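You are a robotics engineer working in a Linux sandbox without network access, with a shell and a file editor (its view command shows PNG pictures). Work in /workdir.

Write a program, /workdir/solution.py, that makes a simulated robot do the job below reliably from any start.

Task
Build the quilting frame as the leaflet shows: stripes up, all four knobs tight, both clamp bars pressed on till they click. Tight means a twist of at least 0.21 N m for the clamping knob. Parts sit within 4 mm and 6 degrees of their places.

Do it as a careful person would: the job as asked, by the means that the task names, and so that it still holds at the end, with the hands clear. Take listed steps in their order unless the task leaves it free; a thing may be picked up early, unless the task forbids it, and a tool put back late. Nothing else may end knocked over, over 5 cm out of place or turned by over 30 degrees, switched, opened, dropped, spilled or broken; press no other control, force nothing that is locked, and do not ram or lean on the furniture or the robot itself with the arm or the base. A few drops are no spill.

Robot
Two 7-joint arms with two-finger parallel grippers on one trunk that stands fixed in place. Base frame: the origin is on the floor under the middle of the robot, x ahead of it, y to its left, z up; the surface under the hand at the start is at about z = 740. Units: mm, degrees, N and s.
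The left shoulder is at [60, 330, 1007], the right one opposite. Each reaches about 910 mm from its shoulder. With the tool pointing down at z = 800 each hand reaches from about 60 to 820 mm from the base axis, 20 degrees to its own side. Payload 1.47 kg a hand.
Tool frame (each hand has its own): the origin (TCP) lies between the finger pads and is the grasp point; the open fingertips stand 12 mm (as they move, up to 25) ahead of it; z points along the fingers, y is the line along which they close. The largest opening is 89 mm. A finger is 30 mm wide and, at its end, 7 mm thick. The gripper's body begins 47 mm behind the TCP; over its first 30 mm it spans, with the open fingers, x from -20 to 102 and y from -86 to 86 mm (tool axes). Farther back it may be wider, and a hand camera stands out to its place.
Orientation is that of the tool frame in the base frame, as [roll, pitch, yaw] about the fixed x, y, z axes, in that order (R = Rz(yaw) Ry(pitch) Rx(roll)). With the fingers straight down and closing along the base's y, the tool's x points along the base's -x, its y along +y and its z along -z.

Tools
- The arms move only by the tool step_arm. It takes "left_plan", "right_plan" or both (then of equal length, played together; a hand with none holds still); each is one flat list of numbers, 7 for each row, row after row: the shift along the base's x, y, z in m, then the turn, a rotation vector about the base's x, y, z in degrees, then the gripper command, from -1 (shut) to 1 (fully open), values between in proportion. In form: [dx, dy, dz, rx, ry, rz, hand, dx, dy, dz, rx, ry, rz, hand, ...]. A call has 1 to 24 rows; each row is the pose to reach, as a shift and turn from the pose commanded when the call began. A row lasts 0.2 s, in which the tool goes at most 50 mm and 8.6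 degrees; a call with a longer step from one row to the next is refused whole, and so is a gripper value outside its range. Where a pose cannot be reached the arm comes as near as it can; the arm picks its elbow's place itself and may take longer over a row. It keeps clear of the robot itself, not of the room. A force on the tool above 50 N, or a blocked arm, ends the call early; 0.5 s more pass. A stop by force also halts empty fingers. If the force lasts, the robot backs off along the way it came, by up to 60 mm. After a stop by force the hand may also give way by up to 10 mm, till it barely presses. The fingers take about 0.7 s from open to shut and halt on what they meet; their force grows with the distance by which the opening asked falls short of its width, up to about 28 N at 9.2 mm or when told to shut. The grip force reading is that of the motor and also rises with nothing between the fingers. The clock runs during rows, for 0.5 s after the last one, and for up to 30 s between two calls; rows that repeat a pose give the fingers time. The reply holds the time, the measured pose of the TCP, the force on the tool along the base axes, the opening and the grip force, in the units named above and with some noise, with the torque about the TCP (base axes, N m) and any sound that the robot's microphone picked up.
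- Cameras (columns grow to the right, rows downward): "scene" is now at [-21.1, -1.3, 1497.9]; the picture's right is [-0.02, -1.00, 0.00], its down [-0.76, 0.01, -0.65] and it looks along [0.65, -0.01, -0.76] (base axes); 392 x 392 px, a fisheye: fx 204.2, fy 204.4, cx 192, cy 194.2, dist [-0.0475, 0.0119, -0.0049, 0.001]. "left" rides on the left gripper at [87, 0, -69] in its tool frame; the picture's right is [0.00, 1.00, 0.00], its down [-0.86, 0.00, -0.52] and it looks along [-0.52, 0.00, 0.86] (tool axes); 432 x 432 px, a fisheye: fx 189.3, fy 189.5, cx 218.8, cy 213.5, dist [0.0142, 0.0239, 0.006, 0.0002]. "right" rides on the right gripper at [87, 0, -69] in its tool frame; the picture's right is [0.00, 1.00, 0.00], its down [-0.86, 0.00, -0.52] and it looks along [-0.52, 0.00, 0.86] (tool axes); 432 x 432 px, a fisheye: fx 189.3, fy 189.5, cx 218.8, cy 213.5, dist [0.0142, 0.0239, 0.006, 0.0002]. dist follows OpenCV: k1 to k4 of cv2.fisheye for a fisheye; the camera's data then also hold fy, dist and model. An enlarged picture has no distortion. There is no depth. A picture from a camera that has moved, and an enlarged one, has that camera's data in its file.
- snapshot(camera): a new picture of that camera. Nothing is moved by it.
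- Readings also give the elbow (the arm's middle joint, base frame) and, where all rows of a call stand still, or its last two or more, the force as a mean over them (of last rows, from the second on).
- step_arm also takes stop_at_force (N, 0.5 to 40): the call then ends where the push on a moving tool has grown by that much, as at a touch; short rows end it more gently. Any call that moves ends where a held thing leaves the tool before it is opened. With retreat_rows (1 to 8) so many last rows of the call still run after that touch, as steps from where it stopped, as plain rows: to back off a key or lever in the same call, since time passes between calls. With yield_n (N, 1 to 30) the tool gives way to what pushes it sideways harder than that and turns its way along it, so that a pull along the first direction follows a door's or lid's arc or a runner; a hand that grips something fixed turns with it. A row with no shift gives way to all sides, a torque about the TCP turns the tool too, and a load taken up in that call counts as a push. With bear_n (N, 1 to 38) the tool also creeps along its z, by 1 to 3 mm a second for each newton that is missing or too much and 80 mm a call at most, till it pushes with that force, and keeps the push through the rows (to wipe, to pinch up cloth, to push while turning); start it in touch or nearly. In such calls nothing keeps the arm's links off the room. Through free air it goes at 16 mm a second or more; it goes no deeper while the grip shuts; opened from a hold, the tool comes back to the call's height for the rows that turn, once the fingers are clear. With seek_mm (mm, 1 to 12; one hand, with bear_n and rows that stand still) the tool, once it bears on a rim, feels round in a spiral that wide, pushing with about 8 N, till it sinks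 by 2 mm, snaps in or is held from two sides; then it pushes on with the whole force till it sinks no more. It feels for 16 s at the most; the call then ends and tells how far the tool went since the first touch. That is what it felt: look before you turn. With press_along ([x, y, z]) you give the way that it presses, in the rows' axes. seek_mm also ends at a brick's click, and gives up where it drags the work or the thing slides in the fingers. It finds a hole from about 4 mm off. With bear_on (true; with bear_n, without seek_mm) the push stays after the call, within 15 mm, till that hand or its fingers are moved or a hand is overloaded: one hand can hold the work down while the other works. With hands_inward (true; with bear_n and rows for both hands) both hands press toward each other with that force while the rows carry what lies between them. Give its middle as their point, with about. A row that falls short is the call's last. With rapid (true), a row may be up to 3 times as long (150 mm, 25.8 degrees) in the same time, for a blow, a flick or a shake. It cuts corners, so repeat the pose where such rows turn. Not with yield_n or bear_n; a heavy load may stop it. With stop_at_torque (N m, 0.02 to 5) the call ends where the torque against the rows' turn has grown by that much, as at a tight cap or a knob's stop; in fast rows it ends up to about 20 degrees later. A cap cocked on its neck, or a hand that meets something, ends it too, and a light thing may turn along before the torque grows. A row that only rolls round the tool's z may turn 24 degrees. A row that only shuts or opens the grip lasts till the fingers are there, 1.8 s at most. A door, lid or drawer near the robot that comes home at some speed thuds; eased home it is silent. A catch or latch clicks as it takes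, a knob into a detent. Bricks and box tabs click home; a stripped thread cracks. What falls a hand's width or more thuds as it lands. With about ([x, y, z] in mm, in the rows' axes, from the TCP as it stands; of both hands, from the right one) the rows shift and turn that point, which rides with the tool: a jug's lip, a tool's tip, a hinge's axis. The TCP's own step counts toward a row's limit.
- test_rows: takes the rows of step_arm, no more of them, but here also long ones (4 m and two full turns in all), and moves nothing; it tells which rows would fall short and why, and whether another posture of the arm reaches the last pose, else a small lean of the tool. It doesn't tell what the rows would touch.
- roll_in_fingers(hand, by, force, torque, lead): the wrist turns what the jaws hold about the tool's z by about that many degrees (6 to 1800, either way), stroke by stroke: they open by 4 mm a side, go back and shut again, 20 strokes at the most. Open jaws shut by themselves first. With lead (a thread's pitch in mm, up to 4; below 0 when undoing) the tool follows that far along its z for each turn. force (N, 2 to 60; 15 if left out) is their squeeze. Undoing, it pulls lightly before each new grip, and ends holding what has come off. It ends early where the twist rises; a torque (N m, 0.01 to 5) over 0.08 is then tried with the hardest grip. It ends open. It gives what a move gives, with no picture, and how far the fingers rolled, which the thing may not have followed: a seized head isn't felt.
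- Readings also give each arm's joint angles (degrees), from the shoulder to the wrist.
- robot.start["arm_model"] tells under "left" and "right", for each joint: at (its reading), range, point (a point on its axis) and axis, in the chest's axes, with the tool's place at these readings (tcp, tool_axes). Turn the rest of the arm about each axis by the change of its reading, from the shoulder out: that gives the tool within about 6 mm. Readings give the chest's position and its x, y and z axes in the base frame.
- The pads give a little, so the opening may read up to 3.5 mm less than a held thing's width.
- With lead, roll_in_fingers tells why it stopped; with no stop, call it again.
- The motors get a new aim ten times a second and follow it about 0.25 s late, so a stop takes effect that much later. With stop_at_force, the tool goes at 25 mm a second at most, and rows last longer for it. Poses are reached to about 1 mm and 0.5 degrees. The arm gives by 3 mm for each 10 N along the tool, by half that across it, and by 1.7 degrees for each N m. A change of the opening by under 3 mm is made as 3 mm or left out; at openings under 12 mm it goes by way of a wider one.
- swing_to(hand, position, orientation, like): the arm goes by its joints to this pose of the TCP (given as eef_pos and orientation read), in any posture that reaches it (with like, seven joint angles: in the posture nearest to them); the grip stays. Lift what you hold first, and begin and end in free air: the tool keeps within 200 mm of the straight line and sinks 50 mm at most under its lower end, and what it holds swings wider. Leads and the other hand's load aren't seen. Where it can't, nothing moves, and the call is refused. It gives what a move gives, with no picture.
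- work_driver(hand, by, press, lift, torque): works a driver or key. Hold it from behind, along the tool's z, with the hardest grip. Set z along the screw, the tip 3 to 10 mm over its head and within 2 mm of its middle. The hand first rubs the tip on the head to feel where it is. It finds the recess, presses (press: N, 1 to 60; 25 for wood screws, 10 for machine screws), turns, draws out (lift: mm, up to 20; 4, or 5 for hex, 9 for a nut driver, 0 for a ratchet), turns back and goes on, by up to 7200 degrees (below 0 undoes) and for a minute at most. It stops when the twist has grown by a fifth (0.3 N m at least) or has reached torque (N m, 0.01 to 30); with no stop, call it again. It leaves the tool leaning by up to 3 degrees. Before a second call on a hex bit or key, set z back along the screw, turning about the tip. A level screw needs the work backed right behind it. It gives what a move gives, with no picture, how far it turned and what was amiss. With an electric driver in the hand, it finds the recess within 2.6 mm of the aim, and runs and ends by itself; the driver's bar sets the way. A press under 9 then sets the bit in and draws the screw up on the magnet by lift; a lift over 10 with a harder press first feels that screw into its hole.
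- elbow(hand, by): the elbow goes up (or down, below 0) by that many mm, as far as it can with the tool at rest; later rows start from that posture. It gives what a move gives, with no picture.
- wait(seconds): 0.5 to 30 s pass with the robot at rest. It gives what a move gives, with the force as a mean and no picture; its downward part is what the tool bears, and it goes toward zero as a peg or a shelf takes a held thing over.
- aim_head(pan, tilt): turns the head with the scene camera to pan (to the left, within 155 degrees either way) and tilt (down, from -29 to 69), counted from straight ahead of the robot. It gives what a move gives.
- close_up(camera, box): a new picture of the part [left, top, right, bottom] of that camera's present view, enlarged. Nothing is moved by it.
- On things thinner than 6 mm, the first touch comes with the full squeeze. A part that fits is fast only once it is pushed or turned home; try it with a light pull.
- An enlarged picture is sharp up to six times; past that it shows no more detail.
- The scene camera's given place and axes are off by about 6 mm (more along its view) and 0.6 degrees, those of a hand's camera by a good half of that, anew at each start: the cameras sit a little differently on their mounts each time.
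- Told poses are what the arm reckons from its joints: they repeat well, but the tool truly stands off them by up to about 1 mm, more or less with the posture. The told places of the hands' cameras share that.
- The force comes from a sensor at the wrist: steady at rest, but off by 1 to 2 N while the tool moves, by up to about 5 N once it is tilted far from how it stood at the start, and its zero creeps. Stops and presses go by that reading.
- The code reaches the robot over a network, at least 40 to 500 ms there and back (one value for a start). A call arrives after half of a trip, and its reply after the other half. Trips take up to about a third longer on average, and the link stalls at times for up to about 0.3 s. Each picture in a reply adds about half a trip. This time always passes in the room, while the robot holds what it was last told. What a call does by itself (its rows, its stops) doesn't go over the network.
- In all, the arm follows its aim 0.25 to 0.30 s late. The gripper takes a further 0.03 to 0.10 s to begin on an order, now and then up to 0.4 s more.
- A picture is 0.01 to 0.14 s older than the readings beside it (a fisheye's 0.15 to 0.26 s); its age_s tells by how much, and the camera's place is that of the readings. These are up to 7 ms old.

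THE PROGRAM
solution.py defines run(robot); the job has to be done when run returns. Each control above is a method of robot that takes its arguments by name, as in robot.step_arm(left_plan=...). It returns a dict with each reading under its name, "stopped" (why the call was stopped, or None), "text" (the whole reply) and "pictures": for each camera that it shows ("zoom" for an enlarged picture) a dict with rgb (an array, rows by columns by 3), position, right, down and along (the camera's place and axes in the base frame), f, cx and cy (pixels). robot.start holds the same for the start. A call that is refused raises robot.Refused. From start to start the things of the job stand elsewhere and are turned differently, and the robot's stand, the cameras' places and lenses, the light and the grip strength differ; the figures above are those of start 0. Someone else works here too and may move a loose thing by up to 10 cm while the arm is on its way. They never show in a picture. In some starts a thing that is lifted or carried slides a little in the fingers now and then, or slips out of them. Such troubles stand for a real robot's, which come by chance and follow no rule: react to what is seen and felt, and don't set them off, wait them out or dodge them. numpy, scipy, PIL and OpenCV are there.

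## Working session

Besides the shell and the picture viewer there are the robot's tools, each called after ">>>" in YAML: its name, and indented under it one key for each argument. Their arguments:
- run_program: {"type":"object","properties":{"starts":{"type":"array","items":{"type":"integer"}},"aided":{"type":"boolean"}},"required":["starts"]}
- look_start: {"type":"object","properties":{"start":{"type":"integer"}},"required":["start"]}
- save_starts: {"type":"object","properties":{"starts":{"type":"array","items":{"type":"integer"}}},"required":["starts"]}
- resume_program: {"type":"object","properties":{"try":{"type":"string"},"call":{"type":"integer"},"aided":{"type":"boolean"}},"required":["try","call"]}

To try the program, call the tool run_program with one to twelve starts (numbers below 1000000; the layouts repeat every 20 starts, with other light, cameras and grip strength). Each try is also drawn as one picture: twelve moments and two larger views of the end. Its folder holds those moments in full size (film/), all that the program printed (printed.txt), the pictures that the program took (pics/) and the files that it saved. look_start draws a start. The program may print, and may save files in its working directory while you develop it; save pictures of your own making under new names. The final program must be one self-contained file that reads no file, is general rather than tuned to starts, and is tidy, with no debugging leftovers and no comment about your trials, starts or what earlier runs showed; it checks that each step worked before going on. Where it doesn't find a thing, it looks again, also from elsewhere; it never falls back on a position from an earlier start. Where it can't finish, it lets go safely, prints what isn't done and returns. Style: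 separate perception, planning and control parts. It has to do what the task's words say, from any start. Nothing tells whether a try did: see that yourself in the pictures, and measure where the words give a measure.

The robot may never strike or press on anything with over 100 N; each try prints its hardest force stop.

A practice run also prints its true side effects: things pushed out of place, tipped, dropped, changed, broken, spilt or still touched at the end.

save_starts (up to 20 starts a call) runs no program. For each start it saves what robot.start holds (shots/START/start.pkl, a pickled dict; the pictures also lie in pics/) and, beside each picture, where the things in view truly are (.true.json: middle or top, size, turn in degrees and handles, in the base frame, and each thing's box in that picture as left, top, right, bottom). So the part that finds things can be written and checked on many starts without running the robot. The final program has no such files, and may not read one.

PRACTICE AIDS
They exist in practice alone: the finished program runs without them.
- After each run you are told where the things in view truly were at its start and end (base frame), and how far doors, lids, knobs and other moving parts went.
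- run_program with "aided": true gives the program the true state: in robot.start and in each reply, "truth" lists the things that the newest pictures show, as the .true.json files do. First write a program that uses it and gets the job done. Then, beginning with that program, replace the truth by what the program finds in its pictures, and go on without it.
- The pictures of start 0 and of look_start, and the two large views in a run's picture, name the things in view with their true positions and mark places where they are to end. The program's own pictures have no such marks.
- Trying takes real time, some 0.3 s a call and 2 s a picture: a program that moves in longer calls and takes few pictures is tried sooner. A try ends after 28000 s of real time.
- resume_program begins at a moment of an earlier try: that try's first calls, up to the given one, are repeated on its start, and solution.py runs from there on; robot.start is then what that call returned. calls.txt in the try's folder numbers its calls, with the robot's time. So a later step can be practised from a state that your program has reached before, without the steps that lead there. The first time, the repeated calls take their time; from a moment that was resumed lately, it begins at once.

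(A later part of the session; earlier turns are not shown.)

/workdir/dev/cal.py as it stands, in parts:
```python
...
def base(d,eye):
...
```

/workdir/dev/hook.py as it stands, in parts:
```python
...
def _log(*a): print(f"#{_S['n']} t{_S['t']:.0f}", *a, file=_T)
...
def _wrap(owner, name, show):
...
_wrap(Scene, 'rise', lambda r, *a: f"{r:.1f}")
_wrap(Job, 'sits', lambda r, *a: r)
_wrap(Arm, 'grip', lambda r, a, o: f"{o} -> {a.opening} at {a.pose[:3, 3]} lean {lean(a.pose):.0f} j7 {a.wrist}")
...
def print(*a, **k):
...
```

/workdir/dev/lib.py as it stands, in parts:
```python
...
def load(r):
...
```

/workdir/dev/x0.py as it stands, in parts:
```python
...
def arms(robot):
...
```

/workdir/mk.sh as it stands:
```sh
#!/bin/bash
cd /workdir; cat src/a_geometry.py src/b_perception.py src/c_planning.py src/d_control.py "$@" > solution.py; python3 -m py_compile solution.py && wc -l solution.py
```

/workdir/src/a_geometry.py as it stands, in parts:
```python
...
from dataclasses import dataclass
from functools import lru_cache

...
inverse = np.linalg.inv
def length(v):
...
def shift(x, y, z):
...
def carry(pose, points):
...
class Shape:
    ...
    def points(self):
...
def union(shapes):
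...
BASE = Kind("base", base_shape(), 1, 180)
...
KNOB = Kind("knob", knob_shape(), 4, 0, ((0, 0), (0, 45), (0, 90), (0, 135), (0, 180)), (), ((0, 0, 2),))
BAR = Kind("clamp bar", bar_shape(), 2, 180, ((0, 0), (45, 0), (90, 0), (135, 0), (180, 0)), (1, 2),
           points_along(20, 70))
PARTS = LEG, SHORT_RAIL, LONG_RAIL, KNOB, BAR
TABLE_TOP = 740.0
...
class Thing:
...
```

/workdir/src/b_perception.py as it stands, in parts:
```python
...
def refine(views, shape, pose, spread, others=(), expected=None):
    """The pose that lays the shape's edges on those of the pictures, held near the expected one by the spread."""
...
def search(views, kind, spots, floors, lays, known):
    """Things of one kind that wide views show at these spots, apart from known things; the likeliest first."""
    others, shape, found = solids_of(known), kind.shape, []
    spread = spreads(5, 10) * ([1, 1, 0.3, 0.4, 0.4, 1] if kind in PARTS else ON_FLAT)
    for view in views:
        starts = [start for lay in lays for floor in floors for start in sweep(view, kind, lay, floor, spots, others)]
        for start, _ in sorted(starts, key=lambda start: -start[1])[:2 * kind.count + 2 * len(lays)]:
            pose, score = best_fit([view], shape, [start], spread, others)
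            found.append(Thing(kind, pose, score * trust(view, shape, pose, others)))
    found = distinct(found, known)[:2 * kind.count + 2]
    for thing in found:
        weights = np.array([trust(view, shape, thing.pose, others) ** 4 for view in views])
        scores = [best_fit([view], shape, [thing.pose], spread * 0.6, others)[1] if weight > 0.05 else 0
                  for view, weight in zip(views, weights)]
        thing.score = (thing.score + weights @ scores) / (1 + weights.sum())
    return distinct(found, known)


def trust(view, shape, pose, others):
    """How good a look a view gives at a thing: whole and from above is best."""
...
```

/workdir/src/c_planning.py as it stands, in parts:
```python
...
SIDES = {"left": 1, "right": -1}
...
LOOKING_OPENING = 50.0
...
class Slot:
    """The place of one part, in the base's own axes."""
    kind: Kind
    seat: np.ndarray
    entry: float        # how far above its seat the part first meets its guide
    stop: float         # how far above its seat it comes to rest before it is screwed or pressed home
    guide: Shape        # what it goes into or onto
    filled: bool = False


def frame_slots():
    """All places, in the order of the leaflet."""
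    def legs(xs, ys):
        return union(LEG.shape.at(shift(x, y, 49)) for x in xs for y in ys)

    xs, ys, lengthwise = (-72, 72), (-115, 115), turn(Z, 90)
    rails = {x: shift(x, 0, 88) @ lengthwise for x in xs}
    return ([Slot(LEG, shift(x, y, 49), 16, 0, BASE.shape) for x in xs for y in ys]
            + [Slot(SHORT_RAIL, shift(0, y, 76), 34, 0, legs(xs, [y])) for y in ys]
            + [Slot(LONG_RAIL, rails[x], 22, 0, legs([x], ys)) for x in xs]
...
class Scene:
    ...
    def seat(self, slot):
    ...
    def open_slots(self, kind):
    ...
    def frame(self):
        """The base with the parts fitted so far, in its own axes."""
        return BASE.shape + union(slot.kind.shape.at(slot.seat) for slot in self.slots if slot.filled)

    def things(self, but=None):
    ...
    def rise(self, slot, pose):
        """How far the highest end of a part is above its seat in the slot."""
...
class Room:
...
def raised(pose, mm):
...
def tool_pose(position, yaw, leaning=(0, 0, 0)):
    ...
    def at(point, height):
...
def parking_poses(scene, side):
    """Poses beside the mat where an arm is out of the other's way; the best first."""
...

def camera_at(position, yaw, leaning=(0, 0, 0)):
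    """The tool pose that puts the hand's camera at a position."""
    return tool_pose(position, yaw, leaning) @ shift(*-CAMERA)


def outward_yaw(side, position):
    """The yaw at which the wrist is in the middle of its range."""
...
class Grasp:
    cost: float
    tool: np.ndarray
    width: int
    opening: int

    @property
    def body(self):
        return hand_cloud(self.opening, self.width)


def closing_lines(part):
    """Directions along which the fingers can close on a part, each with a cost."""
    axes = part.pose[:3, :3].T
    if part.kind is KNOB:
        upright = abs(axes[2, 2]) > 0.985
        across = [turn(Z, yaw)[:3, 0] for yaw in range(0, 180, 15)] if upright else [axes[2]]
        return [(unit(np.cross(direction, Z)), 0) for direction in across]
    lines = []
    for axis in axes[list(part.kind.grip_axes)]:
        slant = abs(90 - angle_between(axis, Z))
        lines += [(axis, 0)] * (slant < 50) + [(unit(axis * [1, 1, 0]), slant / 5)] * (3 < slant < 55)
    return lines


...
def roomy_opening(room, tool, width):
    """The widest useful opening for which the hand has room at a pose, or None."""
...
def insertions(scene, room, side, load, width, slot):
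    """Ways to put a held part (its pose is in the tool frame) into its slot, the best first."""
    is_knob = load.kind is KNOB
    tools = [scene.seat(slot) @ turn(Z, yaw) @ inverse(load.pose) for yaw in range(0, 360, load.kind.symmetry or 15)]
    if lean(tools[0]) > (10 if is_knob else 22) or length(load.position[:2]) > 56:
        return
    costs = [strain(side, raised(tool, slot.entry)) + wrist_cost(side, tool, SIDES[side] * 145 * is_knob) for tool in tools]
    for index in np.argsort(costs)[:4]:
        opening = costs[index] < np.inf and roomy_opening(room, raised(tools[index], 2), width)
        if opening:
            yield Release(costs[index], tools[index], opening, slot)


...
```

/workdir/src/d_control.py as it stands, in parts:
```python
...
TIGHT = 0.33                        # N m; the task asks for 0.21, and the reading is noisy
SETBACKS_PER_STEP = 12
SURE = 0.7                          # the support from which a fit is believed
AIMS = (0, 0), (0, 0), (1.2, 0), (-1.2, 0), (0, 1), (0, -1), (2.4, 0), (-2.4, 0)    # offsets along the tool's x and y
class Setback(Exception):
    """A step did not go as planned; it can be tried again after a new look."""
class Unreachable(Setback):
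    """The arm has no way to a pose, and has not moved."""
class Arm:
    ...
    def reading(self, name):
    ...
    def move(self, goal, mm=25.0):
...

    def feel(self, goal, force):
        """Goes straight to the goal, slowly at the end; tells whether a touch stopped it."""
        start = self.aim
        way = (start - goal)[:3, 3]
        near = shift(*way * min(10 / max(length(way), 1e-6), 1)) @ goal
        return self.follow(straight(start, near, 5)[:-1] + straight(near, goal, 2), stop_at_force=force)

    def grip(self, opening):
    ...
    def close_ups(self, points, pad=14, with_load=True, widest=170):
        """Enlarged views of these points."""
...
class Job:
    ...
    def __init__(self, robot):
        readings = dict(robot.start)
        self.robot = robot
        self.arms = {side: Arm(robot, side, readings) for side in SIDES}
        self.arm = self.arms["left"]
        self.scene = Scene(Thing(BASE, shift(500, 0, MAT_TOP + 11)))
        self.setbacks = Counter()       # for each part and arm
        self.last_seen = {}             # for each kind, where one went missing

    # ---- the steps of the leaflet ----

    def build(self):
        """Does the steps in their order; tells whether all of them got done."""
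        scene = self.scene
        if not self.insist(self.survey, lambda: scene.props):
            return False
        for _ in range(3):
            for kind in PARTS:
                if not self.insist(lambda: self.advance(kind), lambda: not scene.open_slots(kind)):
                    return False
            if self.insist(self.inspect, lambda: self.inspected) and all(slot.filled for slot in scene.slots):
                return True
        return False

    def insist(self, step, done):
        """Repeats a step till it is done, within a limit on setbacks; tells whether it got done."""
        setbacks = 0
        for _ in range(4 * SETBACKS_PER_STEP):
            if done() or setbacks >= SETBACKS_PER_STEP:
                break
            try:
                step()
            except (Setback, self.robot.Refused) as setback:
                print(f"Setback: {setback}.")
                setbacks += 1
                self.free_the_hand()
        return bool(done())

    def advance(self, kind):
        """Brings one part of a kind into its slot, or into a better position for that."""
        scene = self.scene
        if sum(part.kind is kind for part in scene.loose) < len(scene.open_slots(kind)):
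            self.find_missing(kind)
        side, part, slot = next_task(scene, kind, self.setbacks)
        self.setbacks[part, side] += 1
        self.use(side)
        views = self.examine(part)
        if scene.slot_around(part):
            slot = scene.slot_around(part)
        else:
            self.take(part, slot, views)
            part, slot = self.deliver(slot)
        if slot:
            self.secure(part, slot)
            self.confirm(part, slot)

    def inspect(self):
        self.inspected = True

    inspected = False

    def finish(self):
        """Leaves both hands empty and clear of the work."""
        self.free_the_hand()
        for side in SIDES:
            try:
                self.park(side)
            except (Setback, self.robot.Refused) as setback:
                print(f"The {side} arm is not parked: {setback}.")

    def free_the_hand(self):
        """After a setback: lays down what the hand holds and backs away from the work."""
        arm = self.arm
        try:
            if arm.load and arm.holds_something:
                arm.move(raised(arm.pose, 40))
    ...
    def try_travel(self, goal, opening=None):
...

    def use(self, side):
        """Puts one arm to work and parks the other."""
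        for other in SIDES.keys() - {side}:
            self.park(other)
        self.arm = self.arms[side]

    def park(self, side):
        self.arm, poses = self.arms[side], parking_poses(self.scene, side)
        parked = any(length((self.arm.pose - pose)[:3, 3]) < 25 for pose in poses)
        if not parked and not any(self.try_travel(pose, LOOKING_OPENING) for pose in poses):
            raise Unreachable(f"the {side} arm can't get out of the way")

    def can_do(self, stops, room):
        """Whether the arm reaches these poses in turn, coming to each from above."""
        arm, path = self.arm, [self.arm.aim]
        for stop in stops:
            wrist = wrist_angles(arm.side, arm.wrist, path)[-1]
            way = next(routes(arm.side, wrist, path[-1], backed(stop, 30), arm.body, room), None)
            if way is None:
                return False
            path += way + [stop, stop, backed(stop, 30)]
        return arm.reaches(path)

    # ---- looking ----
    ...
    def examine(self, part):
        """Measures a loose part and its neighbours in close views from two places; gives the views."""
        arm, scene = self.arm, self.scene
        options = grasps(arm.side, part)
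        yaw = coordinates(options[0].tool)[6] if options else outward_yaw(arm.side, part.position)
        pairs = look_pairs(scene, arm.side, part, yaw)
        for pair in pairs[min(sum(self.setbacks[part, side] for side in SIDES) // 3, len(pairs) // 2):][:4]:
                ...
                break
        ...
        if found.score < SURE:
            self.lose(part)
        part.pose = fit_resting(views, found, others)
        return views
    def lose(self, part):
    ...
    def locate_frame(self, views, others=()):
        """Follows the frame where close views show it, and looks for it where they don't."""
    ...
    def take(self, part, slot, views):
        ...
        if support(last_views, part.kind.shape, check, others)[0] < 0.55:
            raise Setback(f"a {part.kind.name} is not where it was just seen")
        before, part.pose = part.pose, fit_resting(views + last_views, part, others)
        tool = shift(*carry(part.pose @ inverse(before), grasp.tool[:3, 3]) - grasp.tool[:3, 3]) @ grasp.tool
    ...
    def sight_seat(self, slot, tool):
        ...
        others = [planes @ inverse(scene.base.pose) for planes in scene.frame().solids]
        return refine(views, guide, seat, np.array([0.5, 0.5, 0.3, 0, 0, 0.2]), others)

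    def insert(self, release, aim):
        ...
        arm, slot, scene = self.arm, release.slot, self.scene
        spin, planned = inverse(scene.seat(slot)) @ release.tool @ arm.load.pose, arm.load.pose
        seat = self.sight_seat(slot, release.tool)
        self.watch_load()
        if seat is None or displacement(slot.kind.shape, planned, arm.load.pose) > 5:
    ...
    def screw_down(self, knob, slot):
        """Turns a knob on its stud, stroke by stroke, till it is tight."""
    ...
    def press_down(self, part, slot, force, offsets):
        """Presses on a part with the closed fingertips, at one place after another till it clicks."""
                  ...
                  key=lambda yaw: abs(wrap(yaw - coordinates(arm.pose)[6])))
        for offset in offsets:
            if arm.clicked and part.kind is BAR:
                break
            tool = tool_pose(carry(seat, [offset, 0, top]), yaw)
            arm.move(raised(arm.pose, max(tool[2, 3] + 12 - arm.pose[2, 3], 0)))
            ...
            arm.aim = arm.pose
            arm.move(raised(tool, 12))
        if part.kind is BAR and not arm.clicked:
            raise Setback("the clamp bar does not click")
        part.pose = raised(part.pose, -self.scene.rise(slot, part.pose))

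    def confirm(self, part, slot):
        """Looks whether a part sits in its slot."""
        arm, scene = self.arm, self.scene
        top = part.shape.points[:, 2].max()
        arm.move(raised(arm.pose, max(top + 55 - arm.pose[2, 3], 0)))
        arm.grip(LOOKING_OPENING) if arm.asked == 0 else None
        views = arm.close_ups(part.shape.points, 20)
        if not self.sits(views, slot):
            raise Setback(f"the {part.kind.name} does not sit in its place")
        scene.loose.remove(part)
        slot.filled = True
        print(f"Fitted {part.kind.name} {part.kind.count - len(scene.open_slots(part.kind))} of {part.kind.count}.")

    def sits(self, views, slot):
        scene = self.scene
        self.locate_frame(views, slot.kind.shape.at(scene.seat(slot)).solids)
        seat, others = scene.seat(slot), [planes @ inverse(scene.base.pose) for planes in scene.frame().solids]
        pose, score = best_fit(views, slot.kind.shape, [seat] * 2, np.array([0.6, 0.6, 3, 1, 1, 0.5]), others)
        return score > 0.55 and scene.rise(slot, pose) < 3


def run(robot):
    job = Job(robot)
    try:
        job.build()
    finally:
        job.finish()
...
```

```bash
cd /workdir && python3 - <<'E'
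import pickle, numpy as np
np.set_printoptions(precision=1, suppress=True, linewidth=200)
R=pickle.load(open('runs/015_start3/replies.pkl','rb'))
am=R[0][2]['arm_model']
for s in ('left','right'):
    print(s, {k:v for k,v in am[s].items() if k!='joints'} if isinstance(am[s],dict) else '')
    for j in am[s].get('joints',[]): print('  ',j)
for run in ('015_start3','015_start0'):
  R=pickle.load(open(f'runs/{run}/replies.pkl','rb'))
  for side in ('left','right'):
    last=None
    print(run,side)
    for i,(n,kw,r) in enumerate(R):
        if isinstance(r,dict) and side+'_joint angles' in r:
            q=np.array(r[side+'_joint angles'])
            if last is None or abs(q-last)[:6].max()>45:
                print(i,q,np.array(r[side+'_eef_pos']).round(),np.array(r[side+'_elbow']).round()); last=q
E
```

```text
left {'at': [66.42, -39.23, -37.34, 124.05, -22.56, 89.06, -143.72], 'range': [[-175.0, 175.0], [-116.0, 118.0], [-175.0, 175.0], [-3.0, 181.0], [-175.0, 175.0], [-95.0, 178.0], [-175.0, 175.0]], 'point': [[60.0, 330.0, 0.0], [60.0, 330.0, 0.0], [-14.1, 499.8, 227.0], [28.0, 482.9, 253.4], [322.7, 303.7, 319.1], [322.7, 303.7, 319.1], [384.0, 258.8, 222.0]], 'axis': [[0.0, 0.0, -1.0], [0.9165, 0.4001, 0.0], [0.253, -0.5796, -0.7746], [0.5407, 0.7487, -0.3836], [-0.8064, 0.5911, 0.0171], [0.5912, 0.8065, 0.0], [0.0006, -0.0004, 1.0]], 'slides': [False, False, False, False, False, False, False], 'tcp': [383.9, 258.9, 72.2], 'tool_axes': [[-1.0, -0.0006, 0.0006], [-0.0006, 1.0, 0.0004], [-0.0006, 0.0004, -1.0]]}
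right {'at': [35.66, -9.67, 3.67, 105.62, 0.69, 83.97, -140.72], 'range': [[-175.0, 175.0], [-116.0, 118.0], [-175.0, 175.0], [-3.0, 181.0], [-175.0, 175.0], [-95.0, 178.0], [-175.0, 175.0]], 'point': [[60.0, -330.0, 0.0], [60.0, -330.0, 0.0], [20.0, -358.7, 288.8], [60.0, -325.8, 297.6], [329.6, -104.7, 339.1], [329.6, -104.7, 339.1], [388.5, -56.5, 242.2]], 'axis': [[0.0, 0.0, 1.0], [-0.583, 0.8125, 0.0], [-0.1365, -0.0979, 0.9858], [-0.6332, 0.7739, -0.0108], [0.7705, 0.6289, -0.1039], [-0.6322, 0.7748, 0.0012], [0.0002, 0.0017, -1.0]], 'slides': [False, False, False, False, False, False, False], 'tcp': [388.5, -56.2, 92.4], 'tool_axes': [[-1.0, 0.0012, -0.0002], [0.0012, 1.0, 0.0017], [0.0002, 0.0017, -1.0]]}
015_start3 left
0 [  66.4  -39.2  -37.3  124.1  -22.6   89.1 -143.7] [ 384.  259. 1079.] [  28.  483. 1260.]
10 [  65.3   29.4  -50.7   88.1   23.1   73.8 -128.7] [578.  76. 971.] [ 169.  190. 1246.]
23 [ 38.1 -53.5 -42.  129.4 -32.6  94.5 -83. ] [ 330.  481. 1060.] [ -85.  489. 1213.]
44 [ 42.7  25.7 -42.7  94.2  18.4  67.5  -2.6] [624. 255. 943.] [ 203.  246. 1254.]
98 [ 56.6 -67.8 -45.3 126.8 -43.4 107.4 -69.8] [ 330.  483. 1059.] [ -50.  566. 1152.]
156 [ 120.9  -23.5 -113.9  117.4  -25.9   55.7   22. ] [554. 314. 884.] [ 171.  422. 1267.]
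189 [ 62.5 -73.2 -44.7 126.  -46.6 112.6 -65.3] [ 329.  483. 1060.] [ -32.  586. 1127.]
261 [ 95.  -29.2 -94.6 125.2 -34.6  57.9  21.4] [514. 373. 884.] [ 125.  471. 1261.]
280 [ 167.1  -54.3 -109.3   79.7  -50.8   80.5  -31. ] [592.  14. 911.] [ 313.  337. 1164.]
296 [112.4 -34.9 -79.6 130.8 -39.4  63.   10.7] [440. 150. 902.] [ 169.  458. 1253.]
315 [ 175.4  -53.4 -112.7  106.5  -56.7   62.2   20.5] [403. -92. 796.] [ 311.  301. 1165.]
321 [ 84.1 -91.3 -37.4 122.8 -55.7 132.9 -49.7] [ 330.  483. 1060.] [  62.  626. 1042.]
393 [ 92.6 -18.6 -55.1 142.3 -19.8  50.3  76.9] [365. 105. 885.] [ 106.  393. 1294.]
402 [ 90.2  18.6 -49.1 137.   26.   33.5 -24.6] [389.  60. 779.] [  99.  204. 1274.]
417 [  44.4    8.2  -20.   120.7    3.8   52.4 -156.6] [495. 127. 890.] [ 137.  280. 1290.]
483 [ 98.8 -24.2 -84.3 150.6 -40.   39.3  33.1] [392. 217. 802.] [ 129.  436. 1276.]
490 [ 156.   -21.4 -100.5  125.2  -26.4   53.9   26.1] [347. -30. 883.] [ 187.  330. 1276.]
511 [ 151.4  -67.4  -95.1   81.2  -66.3   89.  -144.3] [639. 132. 891.] [ 324.  415. 1115.]
561 [ 74.9 -61.  -50.4 121.9 -43.9 102.5 -14. ] [ 401.  402. 1060.] [  36.  572. 1178.]
728 [ 113.3  -44.7 -103.6  105.9  -46.8   69.4   63.9] [591. 382. 888.] [ 192.  507. 1207.]
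742 [166.3 -60.8 -99.   76.3 -59.7  89.  -29.2] [593.  12. 929.] [ 325.  341. 1143.]
015_start3 right
0 [  35.7   -9.7    3.7  105.6    0.7   84.  -140.7] [ 389.  -56. 1099.] [  60. -326. 1305.]
146 [21.5 38.8  0.2 82.5 -0.6 59.6 20.1] [646. -98. 842.] [ 269. -247. 1202.]
154 [  7.  -39.4 -22.7 132.8 -14.3  84.5 -99.6] [ 330. -458. 1059.] [ -85. -368. 1264.]
191 [  7.   13.6  -2.3 114.2   0.8  52.4   2.7] [ 572. -286.  884.] [ 179. -317. 1279.]
259 [   2.4  -38.6  -19.8  133.1  -12.2   83.8 -102. ] [ 329. -458. 1060.] [ -83. -354. 1267.]
326 [ 10.9  -2.7  30.8 133.9   1.7  48.3  10.6] [377. -47. 886.] [  86. -298. 1302.]
564 [ 23.4  48.5  48.8  74.5 -36.1  72.6  12.5] [435. 192. 886.] [ 267. -198. 1175.]
579 [ -29.5   47.1   68.4   87.9  -44.2   75.9 -112.1] [ 622. -146.  915.] [ 282. -400. 1192.]
588 [  9.8  37.2  17.5  78.8 -12.8  67.  143.9] [644. -97. 890.] [ 271. -278. 1210.]
591 [ -19.9   56.    67.2   78.8  -51.2   78.  -140.5] [643. -99. 884.] [ 316. -371. 1154.]
593 [  8.   35.8  18.2  82.8 -11.9  62.6 140.8] [ 644. -100.  883.] [ 268. -284. 1215.]
596 [ -19.9   55.8   67.    78.9  -51.1   77.8 -140.8] [ 644. -100.  884.] [ 315. -371. 1155.]
598 [  8.   36.1  18.4  82.4 -12.2  63.  140.9] [644. -99. 883.] [ 268. -284. 1215.]
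601 [ -19.7   55.6   66.7   78.8  -50.7   77.7 -141. ] [644. -99. 885.] [ 315. -370. 1156.]
603 [  8.9  35.8  17.1  82.6 -11.2  62.8 140.9] [ 644. -100.  883.] [ 267. -282. 1215.]
606 [ -19.2   55.2   66.    78.7  -50.1   77.7 -140.9] [643. -99. 884.] [ 315. -368. 1157.]
608 [  7.9  35.9  18.5  82.7 -12.3  62.8 141.3] [ 644. -100.  883.] [ 268. -284. 1215.]
611 [ -19.9   56.    67.1   78.8  -50.9   78.  -141.1] [ 643. -100.  884.] [ 316. -371. 1154.]
613 [  9.1  35.8  16.8  82.6 -10.9  62.8 140.5] [ 644. -100.  883.] [ 267. -282. 1215.]
616 [ -19.7   56.1   67.2   78.6  -51.3   78.1 -140.6] [ 644. -100.  884.] [ 316. -370. 1154.]
618 [  8.4  36.   17.8  82.3 -11.6  63.1 140.9] [644. -99. 883.] [ 268. -283. 1214.]
621 [ -20.    56.2   67.4   78.8  -51.4   78.1 -140.3] [ 644. -100.  883.] [ 316. -371. 1153.]
636 [-55.5  -3.9  50.  134.2   4.   48.3  -7.4] [ 481. -368.  885.] [ 101. -319. 1302.]
652 [-58.1 -36.6 114.2 148.3 -44.1  38.7  51.8] [ 391. -178.  795.] [  -1. -142. 1229.]
659 [ 14.9 -20.1  13.5 148.8   6.   50.9 -36.2] [ 360. -166.  897.] [   6. -332. 1300.]
676 [ -1.8  28.1  57.1 143.5 -81.6  85.6  72.5] [ 392. -178.  795.] [ 224. -291. 1252.]
683 [  7.7 -15.3  21.6 143.5   7.1  51.1  -5.8] [ 380. -147.  899.] [  28. -315. 1303.]
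015_start0 left
0 [  27.3   -4.3    3.2  112.6    0.2   71.7 -149.5] [ 452.   98. 1023.] [  85.  314. 1303.]
339 [ -8.3  -8.2  55.7 136.6   9.1  48.4  71.1] [334.  24. 884.] [  54.  285. 1301.]
358 [-17.6  50.3  83.7 108.9 -52.3  72.1 -22.6] [402. -64. 891.] [ 294.  350. 1190.]
406 [-79.6  79.2 140.6 130.6 -44.5 117.  -22.7] [ 330.  291. 1060.] [ 143.  600. 1102.]
549 [-89.9  15.  151.3 118.   -7.3  75.4 141.2] [ 280.  -18. 1043.] [  85.  361. 1302.]
556 [-82.4  75.4 126.6 134.3 -52.8 103.7 -55.2] [382. 278. 991.] [ 138.  598. 1111.]
559 [-29.8  60.7  97.1  87.4 -61.1  97.6 -71.4] [562.  83. 991.] [ 305.  410. 1156.]
564 [-88.9  72.2 139.9 131.8 -40.6 109.7 -29.6] [ 330.  291. 1060.] [  99.  596. 1135.]
577 [ 14.7  50.7  75.7  98.4 -51.5  73.8 -72.8] [ 245. -200.  886.] [ 274.  221. 1182.]
617 [  1.1 -40.9   4.8 136.3   3.1  84.7 -85.6] [ 330.  292. 1060.] [ -92.  329. 1263.]
732 [-12.3   8.5  21.  121.3  -3.8  50.7  24.9] [539. 262. 886.] [ 154.  331. 1289.]
773 [ -7.1 -41.6  10.3 136.2   6.9  85.  -89.8] [ 330.  292. 1060.] [ -94.  301. 1260.]
015_start0 right
0 [  66.9  -23.9  -51.8  119.3  -19.1   76.7 -157.9] [ 468. -291. 1034.] [  63. -428. 1288.]
32 [  90.7  -20.9 -102.3  121.5   10.4   60.6 -157. ] [ 510. -362.  921.] [ 113. -444. 1277.]
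35 [ 32.4 -22.8 -16.2 138.4  -1.   62.    7.7] [ 406. -220.  971.] [  11. -378. 1297.]
39 [  44.2  -18.7  -63.8  123.9  -18.2   65.7 -110.8] [ 449. -514.  972.] [  41. -414. 1292.]
99 [ 61.6  26.6 -32.5  89.3  15.1  68.8  26.2] [534.  12. 946.] [ 166. -193. 1249.]
148 [ 66.1  -2.7 -33.5 138.6  -2.4  44.7  34.2] [ 402. -112.  860.] [  99. -314. 1302.]
193 [ 52.8 -65.9 -54.1 115.5 -50.8 107.7 -87.1] [ 330. -600. 1060.] [ -60. -559. 1155.]
230 [ 61.  -37.7 -83.6 131.3 -43.4  62.    3. ] [ 428. -539.  884.] [  21. -508. 1243.]
244 [ 89.3  28.7 -47.9 103.6  24.8  58.8  31.6] [428.  82. 883.] [ 101. -159. 1247.]
263 [ 73.3 -32.7 -42.6 148.9 -25.8  59.1 -40.3] [ 349. -176.  911.] [  58. -461. 1274.]
288 [ 25.5  -7.7 -36.4 119.8  -5.2  66.7 126.3] [ 490. -428.  990.] [  76. -357. 1303.]
318 [ 81.9   4.2 -63.5 124.5   4.6  53.6 -74.2] [ 495. -178.  911.] [ 113. -292. 1297.]
334 [ 43.6 -55.2 -55.6 117.3 -43.5  98.4 -94.1] [ 330. -600. 1059.] [ -72. -516. 1199.]
408 [  4.9 -58.4  15.8 168.6  14.2  69.6  59.5] [ 251. -256.  906.] [-164. -335. 1204.]
424 [  35.5  -33.5  -34.5  151.   -21.2   59.9 -130.8] [ 371. -336.  916.] [ -25. -427. 1275.]
432 [ -4.8 -18.6  11.  149.    3.9  49.4 145. ] [ 402. -294.  890.] [  16. -316. 1301.]
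440 [  40.5  -20.4  -34.   148.7  -15.    49.6 -144.4] [ 404. -293.  884.] [  32. -392. 1297.]
442 [ -4.6 -17.1  10.6 148.9   4.5  48.6 145. ] [ 403. -293.  883.] [  24. -318. 1302.]
450 [  40.6  -20.7  -34.2  148.9  -15.2   49.4 -144.2] [ 404. -293.  884.] [  31. -393. 1296.]
452 [ -4.7 -17.1  10.9 148.9   4.2  48.3 144.9] [ 404. -293.  883.] [  24. -317. 1302.]
460 [  40.6  -20.9  -34.5  149.   -15.1   49.5 -144.8] [ 403. -294.  884.] [  31. -394. 1296.]
462 [ -4.6 -17.4  10.7 149.3   4.3  47.9 145.2] [ 404. -293.  883.] [  22. -317. 1302.]
482 [  57.4  -13.6  -27.1  161.5  -11.7   31.3 -138.9] [ 317. -166.  802.] [  68. -363. 1303.]
498 [ 74.9  35.6 -80.  116.5  38.8  63.6 139.6] [ 546. -292.  890.] [ 156. -172. 1240.]
501 [  35.3   10.4  -31.9  120.5    6.8   50.7 -136.2] [ 546. -292.  884.] [ 155. -297. 1287.]
503 [ 74.4  34.5 -78.7 117.8  39.2  61.4 137. ] [ 546. -293.  883.] [ 156. -176. 1243.]
506 [  36.2   10.6  -32.8  120.4    7.1   50.9 -137.6] [ 546. -292.  884.] [ 155. -296. 1287.]
508 [ 74.3  33.7 -78.4 118.   38.4  60.9 137.9] [ 546. -293.  883.] [ 156. -179. 1245.]
516 [  34.7   10.3  -31.3  120.5    6.8   50.8 -138. ] [ 546. -292.  884.] [ 155. -297. 1287.]
518 [ 74.   32.3 -77.5 118.3  37.1  59.9 138.3] [ 546. -293.  883.] [ 155. -184. 1248.]
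521 [  33.6   10.2  -30.2  120.5    6.5   50.7 -138.4] [ 546. -293.  884.] [ 155. -299. 1287.]
523 [ 74.   31.7 -77.2 118.5  36.6  59.3 138.6] [ 546. -293.  883.] [ 154. -187. 1250.]
531 [  35.3   10.5  -32.1  120.4    7.2   50.9 -139.8] [ 546. -293.  884.] [ 155. -297. 1287.]
547 [ 40.2 -51.  -55.8 117.5 -40.3  95.6 -97.5] [ 330. -601. 1060.] [ -72. -498. 1214.]
569 [ 22.2 -54.1   1.2 171.4   0.8  62.8  19.9] [ 252. -248.  886.] [-132. -407. 1221.]
575 [ 41.2 -51.5 -56.  117.  -40.7  96.5 -96.7] [ 330. -601. 1060.] [ -70. -502. 1212.]
619 [ 45.9 -18.1 -11.1 148.1  -4.   49.9 -18.4] [ 345. -131.  892.] [  38. -367. 1302.]
638 [  48.2   21.3  -22.2  102.1    9.7   59.1 -145.8] [545. -63. 900.] [ 176. -230. 1262.]
642 [ 84.9  45.6 -72.2  99.6  44.3  71.  139.1] [544. -62. 890.] [ 130. -115. 1201.]
645 [  47.8   21.7  -21.3  104.5    9.3   55.2 -137.4] [545. -63. 884.] [ 178. -229. 1261.]
647 [ 84.9  44.7 -71.3 101.6  45.6  68.3 137.3] [546. -63. 883.] [ 129. -117. 1203.]
650 [  47.9   21.8  -21.5  104.3    9.5   55.4 -137.7] [545. -63. 884.] [ 178. -229. 1261.]
652 [ 85.1  44.9 -71.7 101.8  46.   68.3 137.7] [545. -63. 883.] [ 128. -117. 1203.]
655 [  47.6   21.9  -21.1  104.1    9.1   55.7 -137.3] [545. -62. 884.] [ 178. -228. 1261.]
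657 [ 84.4  44.2 -70.7 101.3  44.9  68.4 137.9] [545. -63. 883.] [ 131. -119. 1205.]
660 [  46.2   21.7  -19.6  104.2    8.5   55.5 -137.3] [545. -63. 884.] [ 179. -231. 1261.]
662 [ 84.4  44.7 -71.1 101.3  45.6  68.8 137. ] [545. -63. 883.] [ 131. -118. 1203.]
665 [  47.7   21.9  -21.2  104.1    9.5   55.7 -138. ] [545. -62. 884.] [ 178. -228. 1261.]
667 [ 84.8  44.5 -71.2 101.6  45.3  68.3 137.8] [545. -63. 883.] [ 129. -118. 1204.]
670 [  47.2   21.8  -20.7  104.1    9.3   55.7 -137.8] [545. -63. 884.] [ 179. -229. 1261.]
672 [ 84.6  44.5 -70.9 101.4  45.2  68.5 137.9] [545. -63. 882.] [ 130. -118. 1204.]
675 [  47.5   21.8  -20.9  104.3    9.    55.4 -138. ] [545. -63. 884.] [ 178. -229. 1261.]
730 [  31.7  -42.4  -54.6  118.6  -33.4   89.8 -104. ] [ 328. -601. 1058.] [ -67. -458. 1244.]
```

```bash
cd /workdir && head -14 runs/015_start0/trace.txt | cut -c1-260; grep -h "roll 4 " runs/015_start3/trace.txt | awk '{printf "%s ", $6} END {print ""}'; python3 - <<'E'
import pickle
R=pickle.load(open('runs/015_start3/replies.pkl','rb'))
print(R[764][2]['text'][:1500])
E
```

```text
#2 t0 search base 0.93@[ 463.8 -179.8  758.9] 
#21 t28 calibrate [ 2.6 -1.2 -2.2  0.1 -0.3  0.3] 
#40 t57 calibrate [ 0.5  5.1  5.5 -0.3 -0.1  0.3] 
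#40 t57 search long rail 0.99@[ 428.1 -489.   754.1] 0.97@[428.5 133.  753.2] 0.55@[ 496.6 -495.4  747. ] (3s)
#40 t57 search leg 0.95@[ 460.7 -370.4  797.8] 0.87@[534.1  11.5 800.7] 0.87@[ 534.6 -367.8  800. ] 0.85@[458.6  11.4 799.6] 0.59@[ 648.1 -417.7  801.4] 
#40 t57 search short rail 0.90@[ 482.3 -416.3  753.6] 0.90@[512.7  64.4 753.5] 0.55@[ 457.9 -557.   753.7] 
#40 t57 search knob 0.98@[ 316.3 -167.4  753.8] 0.94@[ 290.5 -225.5  754.7] 0.93@[308.9  68.  754.5] 0.80@[300.1  66.9 737.3] 0.75@[ 251.4 -299.6  744.5] 
#40 t57 search clamp bar 0.89@[ 542.4 -566.8  758.8] 0.85@[550.4 212.9 756. ] 0.55@[ 545.7 -580.7  743.3] (6s)
#40 t57 search bar rest 0.80@[ 447.2 -553.8  747.8] 0.76@[449.1 197.  748.1] 0.46@[419.  249.7 748.2] 
#40 t57 next_task ===== right leg [ 534.6 -367.8  800. ] -> [  72. -115.] 
#46 t85 pin_down 0.98 leg at [ 533.4 -369.2  802.4] tilt 0.1 err [ 0.4 -1.2  0.4] truetilt 0 
#46 t85 fit_resting leg at [ 533.5 -369.3  802.5] tilt 0.0 err [ 0.5 -1.3  0.5] truetilt 0 
#50 t88 fit_resting leg at [ 533.4 -369.3  802.5] tilt 0.0 err [ 0.4 -1.3  0.5] truetilt 0 
#51 t94     {'stop_at_force': 4} [533.4, -369.0, 814.7] F [-0.1, 0.0, 0.4] T [0.0, -0.01, 0.0] op 38.0 
0.33 0.40 0.21 0.27 0.21 0.28 0.32 0.34 0.41 0.07 0.07 0.08 0.11 0.08 0.11 0.13 0.16 0.40 0.48 0.05 0.14 0.07 0.22 0.29 0.25 0.38 0.43 
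time_s: 1277.7
left_eef_pos: [641.9, 19.2, 949.0]
left_orientation: [179.6, -0.1, -89.1]
left_ft_force: [0.2, 0.6, 0.6]
left_wrist_torque: [-0.1, 0.01, -0.01]
left_opening: 50.3
left_gripper_force: 0.1
left_joint angles: [175.4, -70.8, -88.3, 55.8, -74.4, 102.2, -36.0]
left_elbow: [338.9, 299.9, 1104.9]
left hand out of reach, approached as far as the arm can: row 3 (row 3: joint 1 at its end (1 is at the shoulder); short by 12.0 mm and 0.0 degrees)
right_eef_pos: [329.9, -457.9, 1059.8]
right_orientation: [180.0, -0.1, 89.8]
right_ft_force: [-0.1, -0.4, 0.0]
right_wrist_torque: [0.03, -0.02, -0.02]
right_opening: 50.0
right_gripper_force: 0.0
right_joint angles: [-5.8, -36.8, -14.1, 133.0, -8.3, 83.1, -106.0]
right_elbow: [-76.2, -329.0, 1271.8]
left joints allow a turn about the tool's z of: [140.0, -210.0]
chest position: [-0.1, -0.1, 1007.1]
chest axes: [[1.0, 0.0, 0.0], [0.0, 1.0, 0.0], [0.0, 0.0, 1.0]]
head pan, tilt: [-9.2, 59.3]
```

```bash
cd /workdir && python3 - <<'E'
def sub(path, old, new, count=1):
    s=open(path).read(); assert s.count(old)>=1, (path, old[:60]); open(path,'w').write(s.replace(old,new,count))
def block(path, start, end, new):
    s=open(path).read(); i=s.index(start); j=s.index(end,i); open(path,'w').write(s[:i]+new+s[j:])
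B,C,D='src/b_perception.py','src/c_planning.py','src/d_control.py'

# perception: things can't lie inside the table
sub(B,'''            found.append(Thing(kind, pose, score * trust(view, shape, pose, others)))
''','''            if carry(pose, shape.points)[:, 2].min() > TABLE_TOP - 7:
                found.append(Thing(kind, pose, score * trust(view, shape, pose, others)))
''')
sub(B,"else None\n\n\n\ndef tiles","else None\n\n\ndef tiles")

# planning
sub(C,'''    filled: bool = False
''','''    filled: bool = False
    fast: bool = False  # its part has been screwed tight or has clicked

    @property
    def shape(self):
        return self.kind.shape.at(self.seat)

    def lies_on(self, other):
        mine, theirs = self.shape.points[:, :2], other.shape.points[:, :2]
        shared = np.minimum(mine.max(0), theirs.max(0)) - np.maximum(mine.min(0), theirs.min(0))
        return self.seat[2, 3] > other.seat[2, 3] and (shared > 0).all()
''')
sub(C,'''        return BASE.shape + union(slot.kind.shape.at(slot.seat) for slot in self.slots if slot.filled)
''','''        return BASE.shape + union(slot.shape for slot in self.slots if slot.filled)

    def topmost(self):
        """The filled slots that no other fitted part lies on."""
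        filled = [slot for slot in self.slots if slot.filled]
        return [slot for slot in filled if not any(other.lies_on(slot) for other in filled)]
''')
sub(C,'''def camera_at(''','''def home(side):
    """A tool pose high in front of an arm, and the arm's plain posture there."""
    place = np.array([400, SIDES[side] * 220, 1080])
    return tool_pose(place, outward_yaw(side, place)), [18, -20, 0, 115, 0, 85, 0]


def camera_at(''')
sub(C,'''    for index in np.argsort(costs)[:4]:
        opening = costs[index] < np.inf and roomy_opening(room, raised(tools[index], 2), width)
''','''    for index in np.argsort(costs)[:18:3] if is_knob else np.argsort(costs):
        opening = costs[index] < np.inf and roomy_opening(room, raised(tools[index], 2), width)
''')

# control
sub(D,'''    @property
    def twist(self):''','''    @property
    def contorted(self):
        """Whether the elbow has drifted far from its plain place above the arm."""
        return abs(self.reading("joint angles")[[2, 4]]).max() > 35

    @property
    def twist(self):''')
sub(D,'''    def feel(self, goal, force):''','''    def swing(self, goal, joint_angles):
        """Goes by the joints to a pose, in the posture nearest to these angles."""
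        orientation = Rotation.from_matrix(goal[:3, :3]).as_euler("xyz", degrees=True)
        reply = self.robot.swing_to(hand=self.side, position=goal[:3, 3].tolist(), orientation=orientation.tolist(),
                                    like=joint_angles)
        self.readings.update(reply)
        self.aim = self.pose
        if reply["stopped"]:
            raise Setback(reply["stopped"])

    def feel(self, goal, force):''')
block(D,'    def build(self):','    def advance(self, kind):','''    def build(self):
        """Does the steps in their order, and looks at the result of each before going on."""
        steps = [partial(self.fit_all, PARTS[:count]) for count in range(1, len(PARTS) + 1)]
        return all(self.insist(step) for step in [self.survey] + steps)

    def insist(self, step):
        """Tries a step till it gets through, within a limit on setbacks; tells whether it did."""
        for _ in range(SETBACKS_PER_STEP):
            try:
                step()
                return True
            except (Setback, self.robot.Refused) as setback:
                print(f"Setback: {setback}.")
                self.free_the_hand()
        return False

    def fit_all(self, kinds):
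        """Fits the parts of these kinds that are not in their places yet."""
        for _ in range(MOVES_PER_STEP):
            if self.in_doubt:
                self.inspect()
            due = [kind for kind in kinds if self.scene.open_slots(kind)]
            if not due:
                return
            self.advance(due[0])
            self.in_doubt = not self.scene.open_slots(due[0])
        raise Setback("the work makes no headway")

''')
block(D,'    def inspect(self):','    def finish(self):','''    def inspect(self):
        """Looks the frame over; a part that isn't seen in its place counts as loose again."""
        scene, views = self.scene, []
        unseen = scene.topmost()
        for back, aside, yaw in ((110, 70, 20), (110, -70, -20), (0, 150, 90), (0, -150, -90)) * bool(unseen):
            if self.try_travel(camera_at(carry(scene.base.pose, [0, 0, 260]) + [-back, aside, 0], yaw), LOOKING_OPENING):
                views += self.arm.close_ups(carry(scene.base.pose, scene.frame().points), 10, widest=120)
                if not self.locate_frame(views):
                    raise Setback("the frame is not where it was")
                unseen = [slot for slot in unseen if not self.sits(views, slot)]
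            if not unseen:
                break
        self.in_doubt = False
        for slot in unseen:
            print(f"A fitted {slot.kind.name} is not seen in its place.")
            slot.filled = False
            scene.loose.append(Thing(slot.kind, scene.seat(slot)))

''')
sub(D,'''        self.last_seen = {}             # for each kind, where one went missing
''','''        self.last_seen = {}             # for each kind, where one went missing
        self.in_doubt = False           # whether the frame is to be looked over before the work goes on
''')
sub(D,'''        arm = self.arm
        try:
            if arm.load and arm.holds_something:''','''        arm, self.in_doubt = self.arm, True
        try:
            if arm.load and arm.holds_something:''')
block(D,'    def use(self, side):','    def can_do(','''    def use(self, side):
        """Puts one arm to work and parks the other."""
        for other in SIDES.keys() - {side}:
            self.park(other)
        self.arm = self.arms[side]
        self.straighten()

    def park(self, side):
        self.arm, poses = self.arms[side], parking_poses(self.scene, side)
        if all(length((self.arm.pose - pose)[:3, 3]) > 25 for pose in poses):
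            self.straighten()
            if not any(self.try_travel(pose, LOOKING_OPENING) for pose in poses):
                raise Unreachable(f"the {side} arm can't get out of the way")

    def straighten(self):
        """Brings a contorted arm back to its plain posture, high above the work."""
        arm, (goal, joint_angles) = self.arm, home(self.arm.side)
        if arm.contorted and not self.try_travel(goal, LOOKING_OPENING):
            arm.move(raised(arm.pose, max(goal[2, 3] - 60 - arm.pose[2, 3], 0)))
        if arm.contorted:
            arm.swing(goal, joint_angles)

''')
sub(D,'''            raise Setback(f"a {part.kind.name} is not where it was just seen")
''','''            self.lose(part)
''')
sub(D,'''        spin, planned = inverse(scene.seat(slot)) @ release.tool @ arm.load.pose, arm.load.pose
''','''        spin, planned = inverse(scene.seat(slot)) @ release.tool @ arm.load.pose, arm.load.pose
        slot.fast = False
''')
sub(D,'''        if part.kind is KNOB:
            self.screw_down(part, slot)
        elif part.kind is BAR:
            self.press_down(part, slot, 36, (0, -50, 50))
        elif self.scene.rise(slot, part.pose) > 3:
            self.press_down(part, slot, 12, (0,))
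''','''        if slot.fast and self.scene.rise(slot, part.pose) < SEATED:
            return
        if part.kind is KNOB:
            self.screw_down(part, slot)
        elif part.kind is BAR:
            self.press_down(part, slot, 36, (0, -50, 50))
        elif self.scene.rise(slot, part.pose) > SEATED:
            self.press_down(part, slot, 12, (0,))
        slot.fast = part.kind in (KNOB, BAR)
''')
sub(D,'''        for offset in offsets:
            if arm.clicked and part.kind is BAR:
                break
''','''        for offset in offsets:
''')
sub(D,'''            arm.move(raised(tool, 12))
        if part.kind is BAR''','''            arm.move(raised(tool, 12))
            if arm.clicked:
                break
        if part.kind is BAR''')
block(D,'    def confirm(self, part, slot):','def run(robot):','''    def confirm(self, part, slot):
        """Looks whether a part sits in its slot, from above it and if need be from beside it."""
        arm, scene, views = self.arm, self.scene, []
        arm.move(raised(arm.pose, max(part.shape.points[:, 2].max() + 55 - arm.pose[2, 3], 0)))
        if arm.asked == 0:
            arm.grip(LOOKING_OPENING)
        above = arm.aim
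        for aside in (0, 60, -60):
            if aside == 0 or self.try_travel(raised(above, 25) @ shift(0, aside, 0)):
                views += arm.close_ups(part.shape.points, 20)
                if self.locate_frame(views, slot.kind.shape.at(scene.seat(slot)).solids) and self.sits(views, slot):
                    scene.loose.remove(part)
                    slot.filled = True
                    return
        raise Setback(f"the {part.kind.name} does not sit in its place")

    def sits(self, views, slot):
        """Whether the views show a part seated in the slot."""
        scene = self.scene
        rest = BASE.shape + union(other.shape for other in scene.slots if other.filled and other is not slot)
        spread, others = np.array([0.6, 0.6, 3, 1, 1, 0.5]), rest.at(scene.base.pose).solids
        pose, score = best_fit(views, slot.kind.shape, [scene.seat(slot)] * 2, spread, others)
        return score > 0.55 and scene.rise(slot, pose) < SEATED


''')
sub(D,'''SETBACKS_PER_STEP = 12
''','''SEATED = 3.5                        # how far above its seat a part may seem to be
SETBACKS_PER_STEP = 12
MOVES_PER_STEP = 16
''')
sub('src/a_geometry.py','from functools import lru_cache','from functools import lru_cache, partial')

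H='dev/hook.py'
sub(H,"_wrap(Job, 'sits', lambda r, *a: r)","""_wrap(Job, 'sits', lambda r, j, v, slot: f"{r} {slot.kind.name} {slot.seat[:2, 3]} score {_S['fit']:.2f}")
_wrap(Job, 'inspect', lambda r, *a: 'done')
_wrap(Job, 'confirm', lambda r, j, part, slot: '>>> Fitted ' + part.kind.name)
_wrap(Arm, 'swing', lambda r, a, *x: f"{a.reading('joint angles')} at {a.pose[:3, 3]}")
_bf = best_fit
def best_fit(*a, **k):
    r = _bf(*a, **k); _S['fit'] = r[1]; return r
_sup = support
def support(*a, **k):
    r = _sup(*a, **k)
    if traceback.extract_stack(limit=2)[0].name in ('take', 'sight_seat'): _log('support', traceback.extract_stack(limit=2)[0].name, f'{r[0]:.2f}')
    return r""")
sub(D,'''        return refine(views, guide, seat, np.array([0.5, 0.5, 0.3, 0, 0, 0.2]), others)
''','''        seat = refine(views, guide, seat, np.array([0.5, 0.5, 0.3, 0, 0, 0.2]), others)
        if support(views, guide, seat, others)[0] < 0.3:
            raise Setback(f"the place of the {slot.kind.name} does not look right")
        return seat
''')
E
./mk.sh dev/hook.py; python3 - <<'E'
import pickle, numpy as np
from scipy.spatial.transform import Rotation as Rt
np.set_printoptions(precision=1, suppress=True)
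am=pickle.load(open('/workdir/runs/015_start3/replies.pkl','rb'))[0][2]['arm_model']
for side in am:
    m=am[side]; q=np.array([18,-20,0,115,0,85,0])-m['at']
    T=np.eye(4)
    for p,a,d in zip(m['point'],m['axis'],q):
        R=Rt.from_rotvec(np.array(a)*d,degrees=True).as_matrix(); M=np.eye(4); M[:3,:3]=R; M[:3,3]=p-R@np.array(p); T=T@M
    print(side, T[:3,:3]@m['tcp']+T[:3,3]+[0,0,1007], (T[:3,:3]@np.array(m['tool_axes']).T).T.round(2).tolist())
E
```

```text
1973 solution.py
left [ 414.9  214.7 1100.8] [[0.95, -0.31, -0.0], [-0.31, -0.95, 0.0], [-0.0, -0.0, -1.0]]
right [ 414.9 -214.7 1100.9] [[0.95, 0.31, 0.0], [0.31, -0.95, 0.0], [0.0, -0.0, -1.0]]
```

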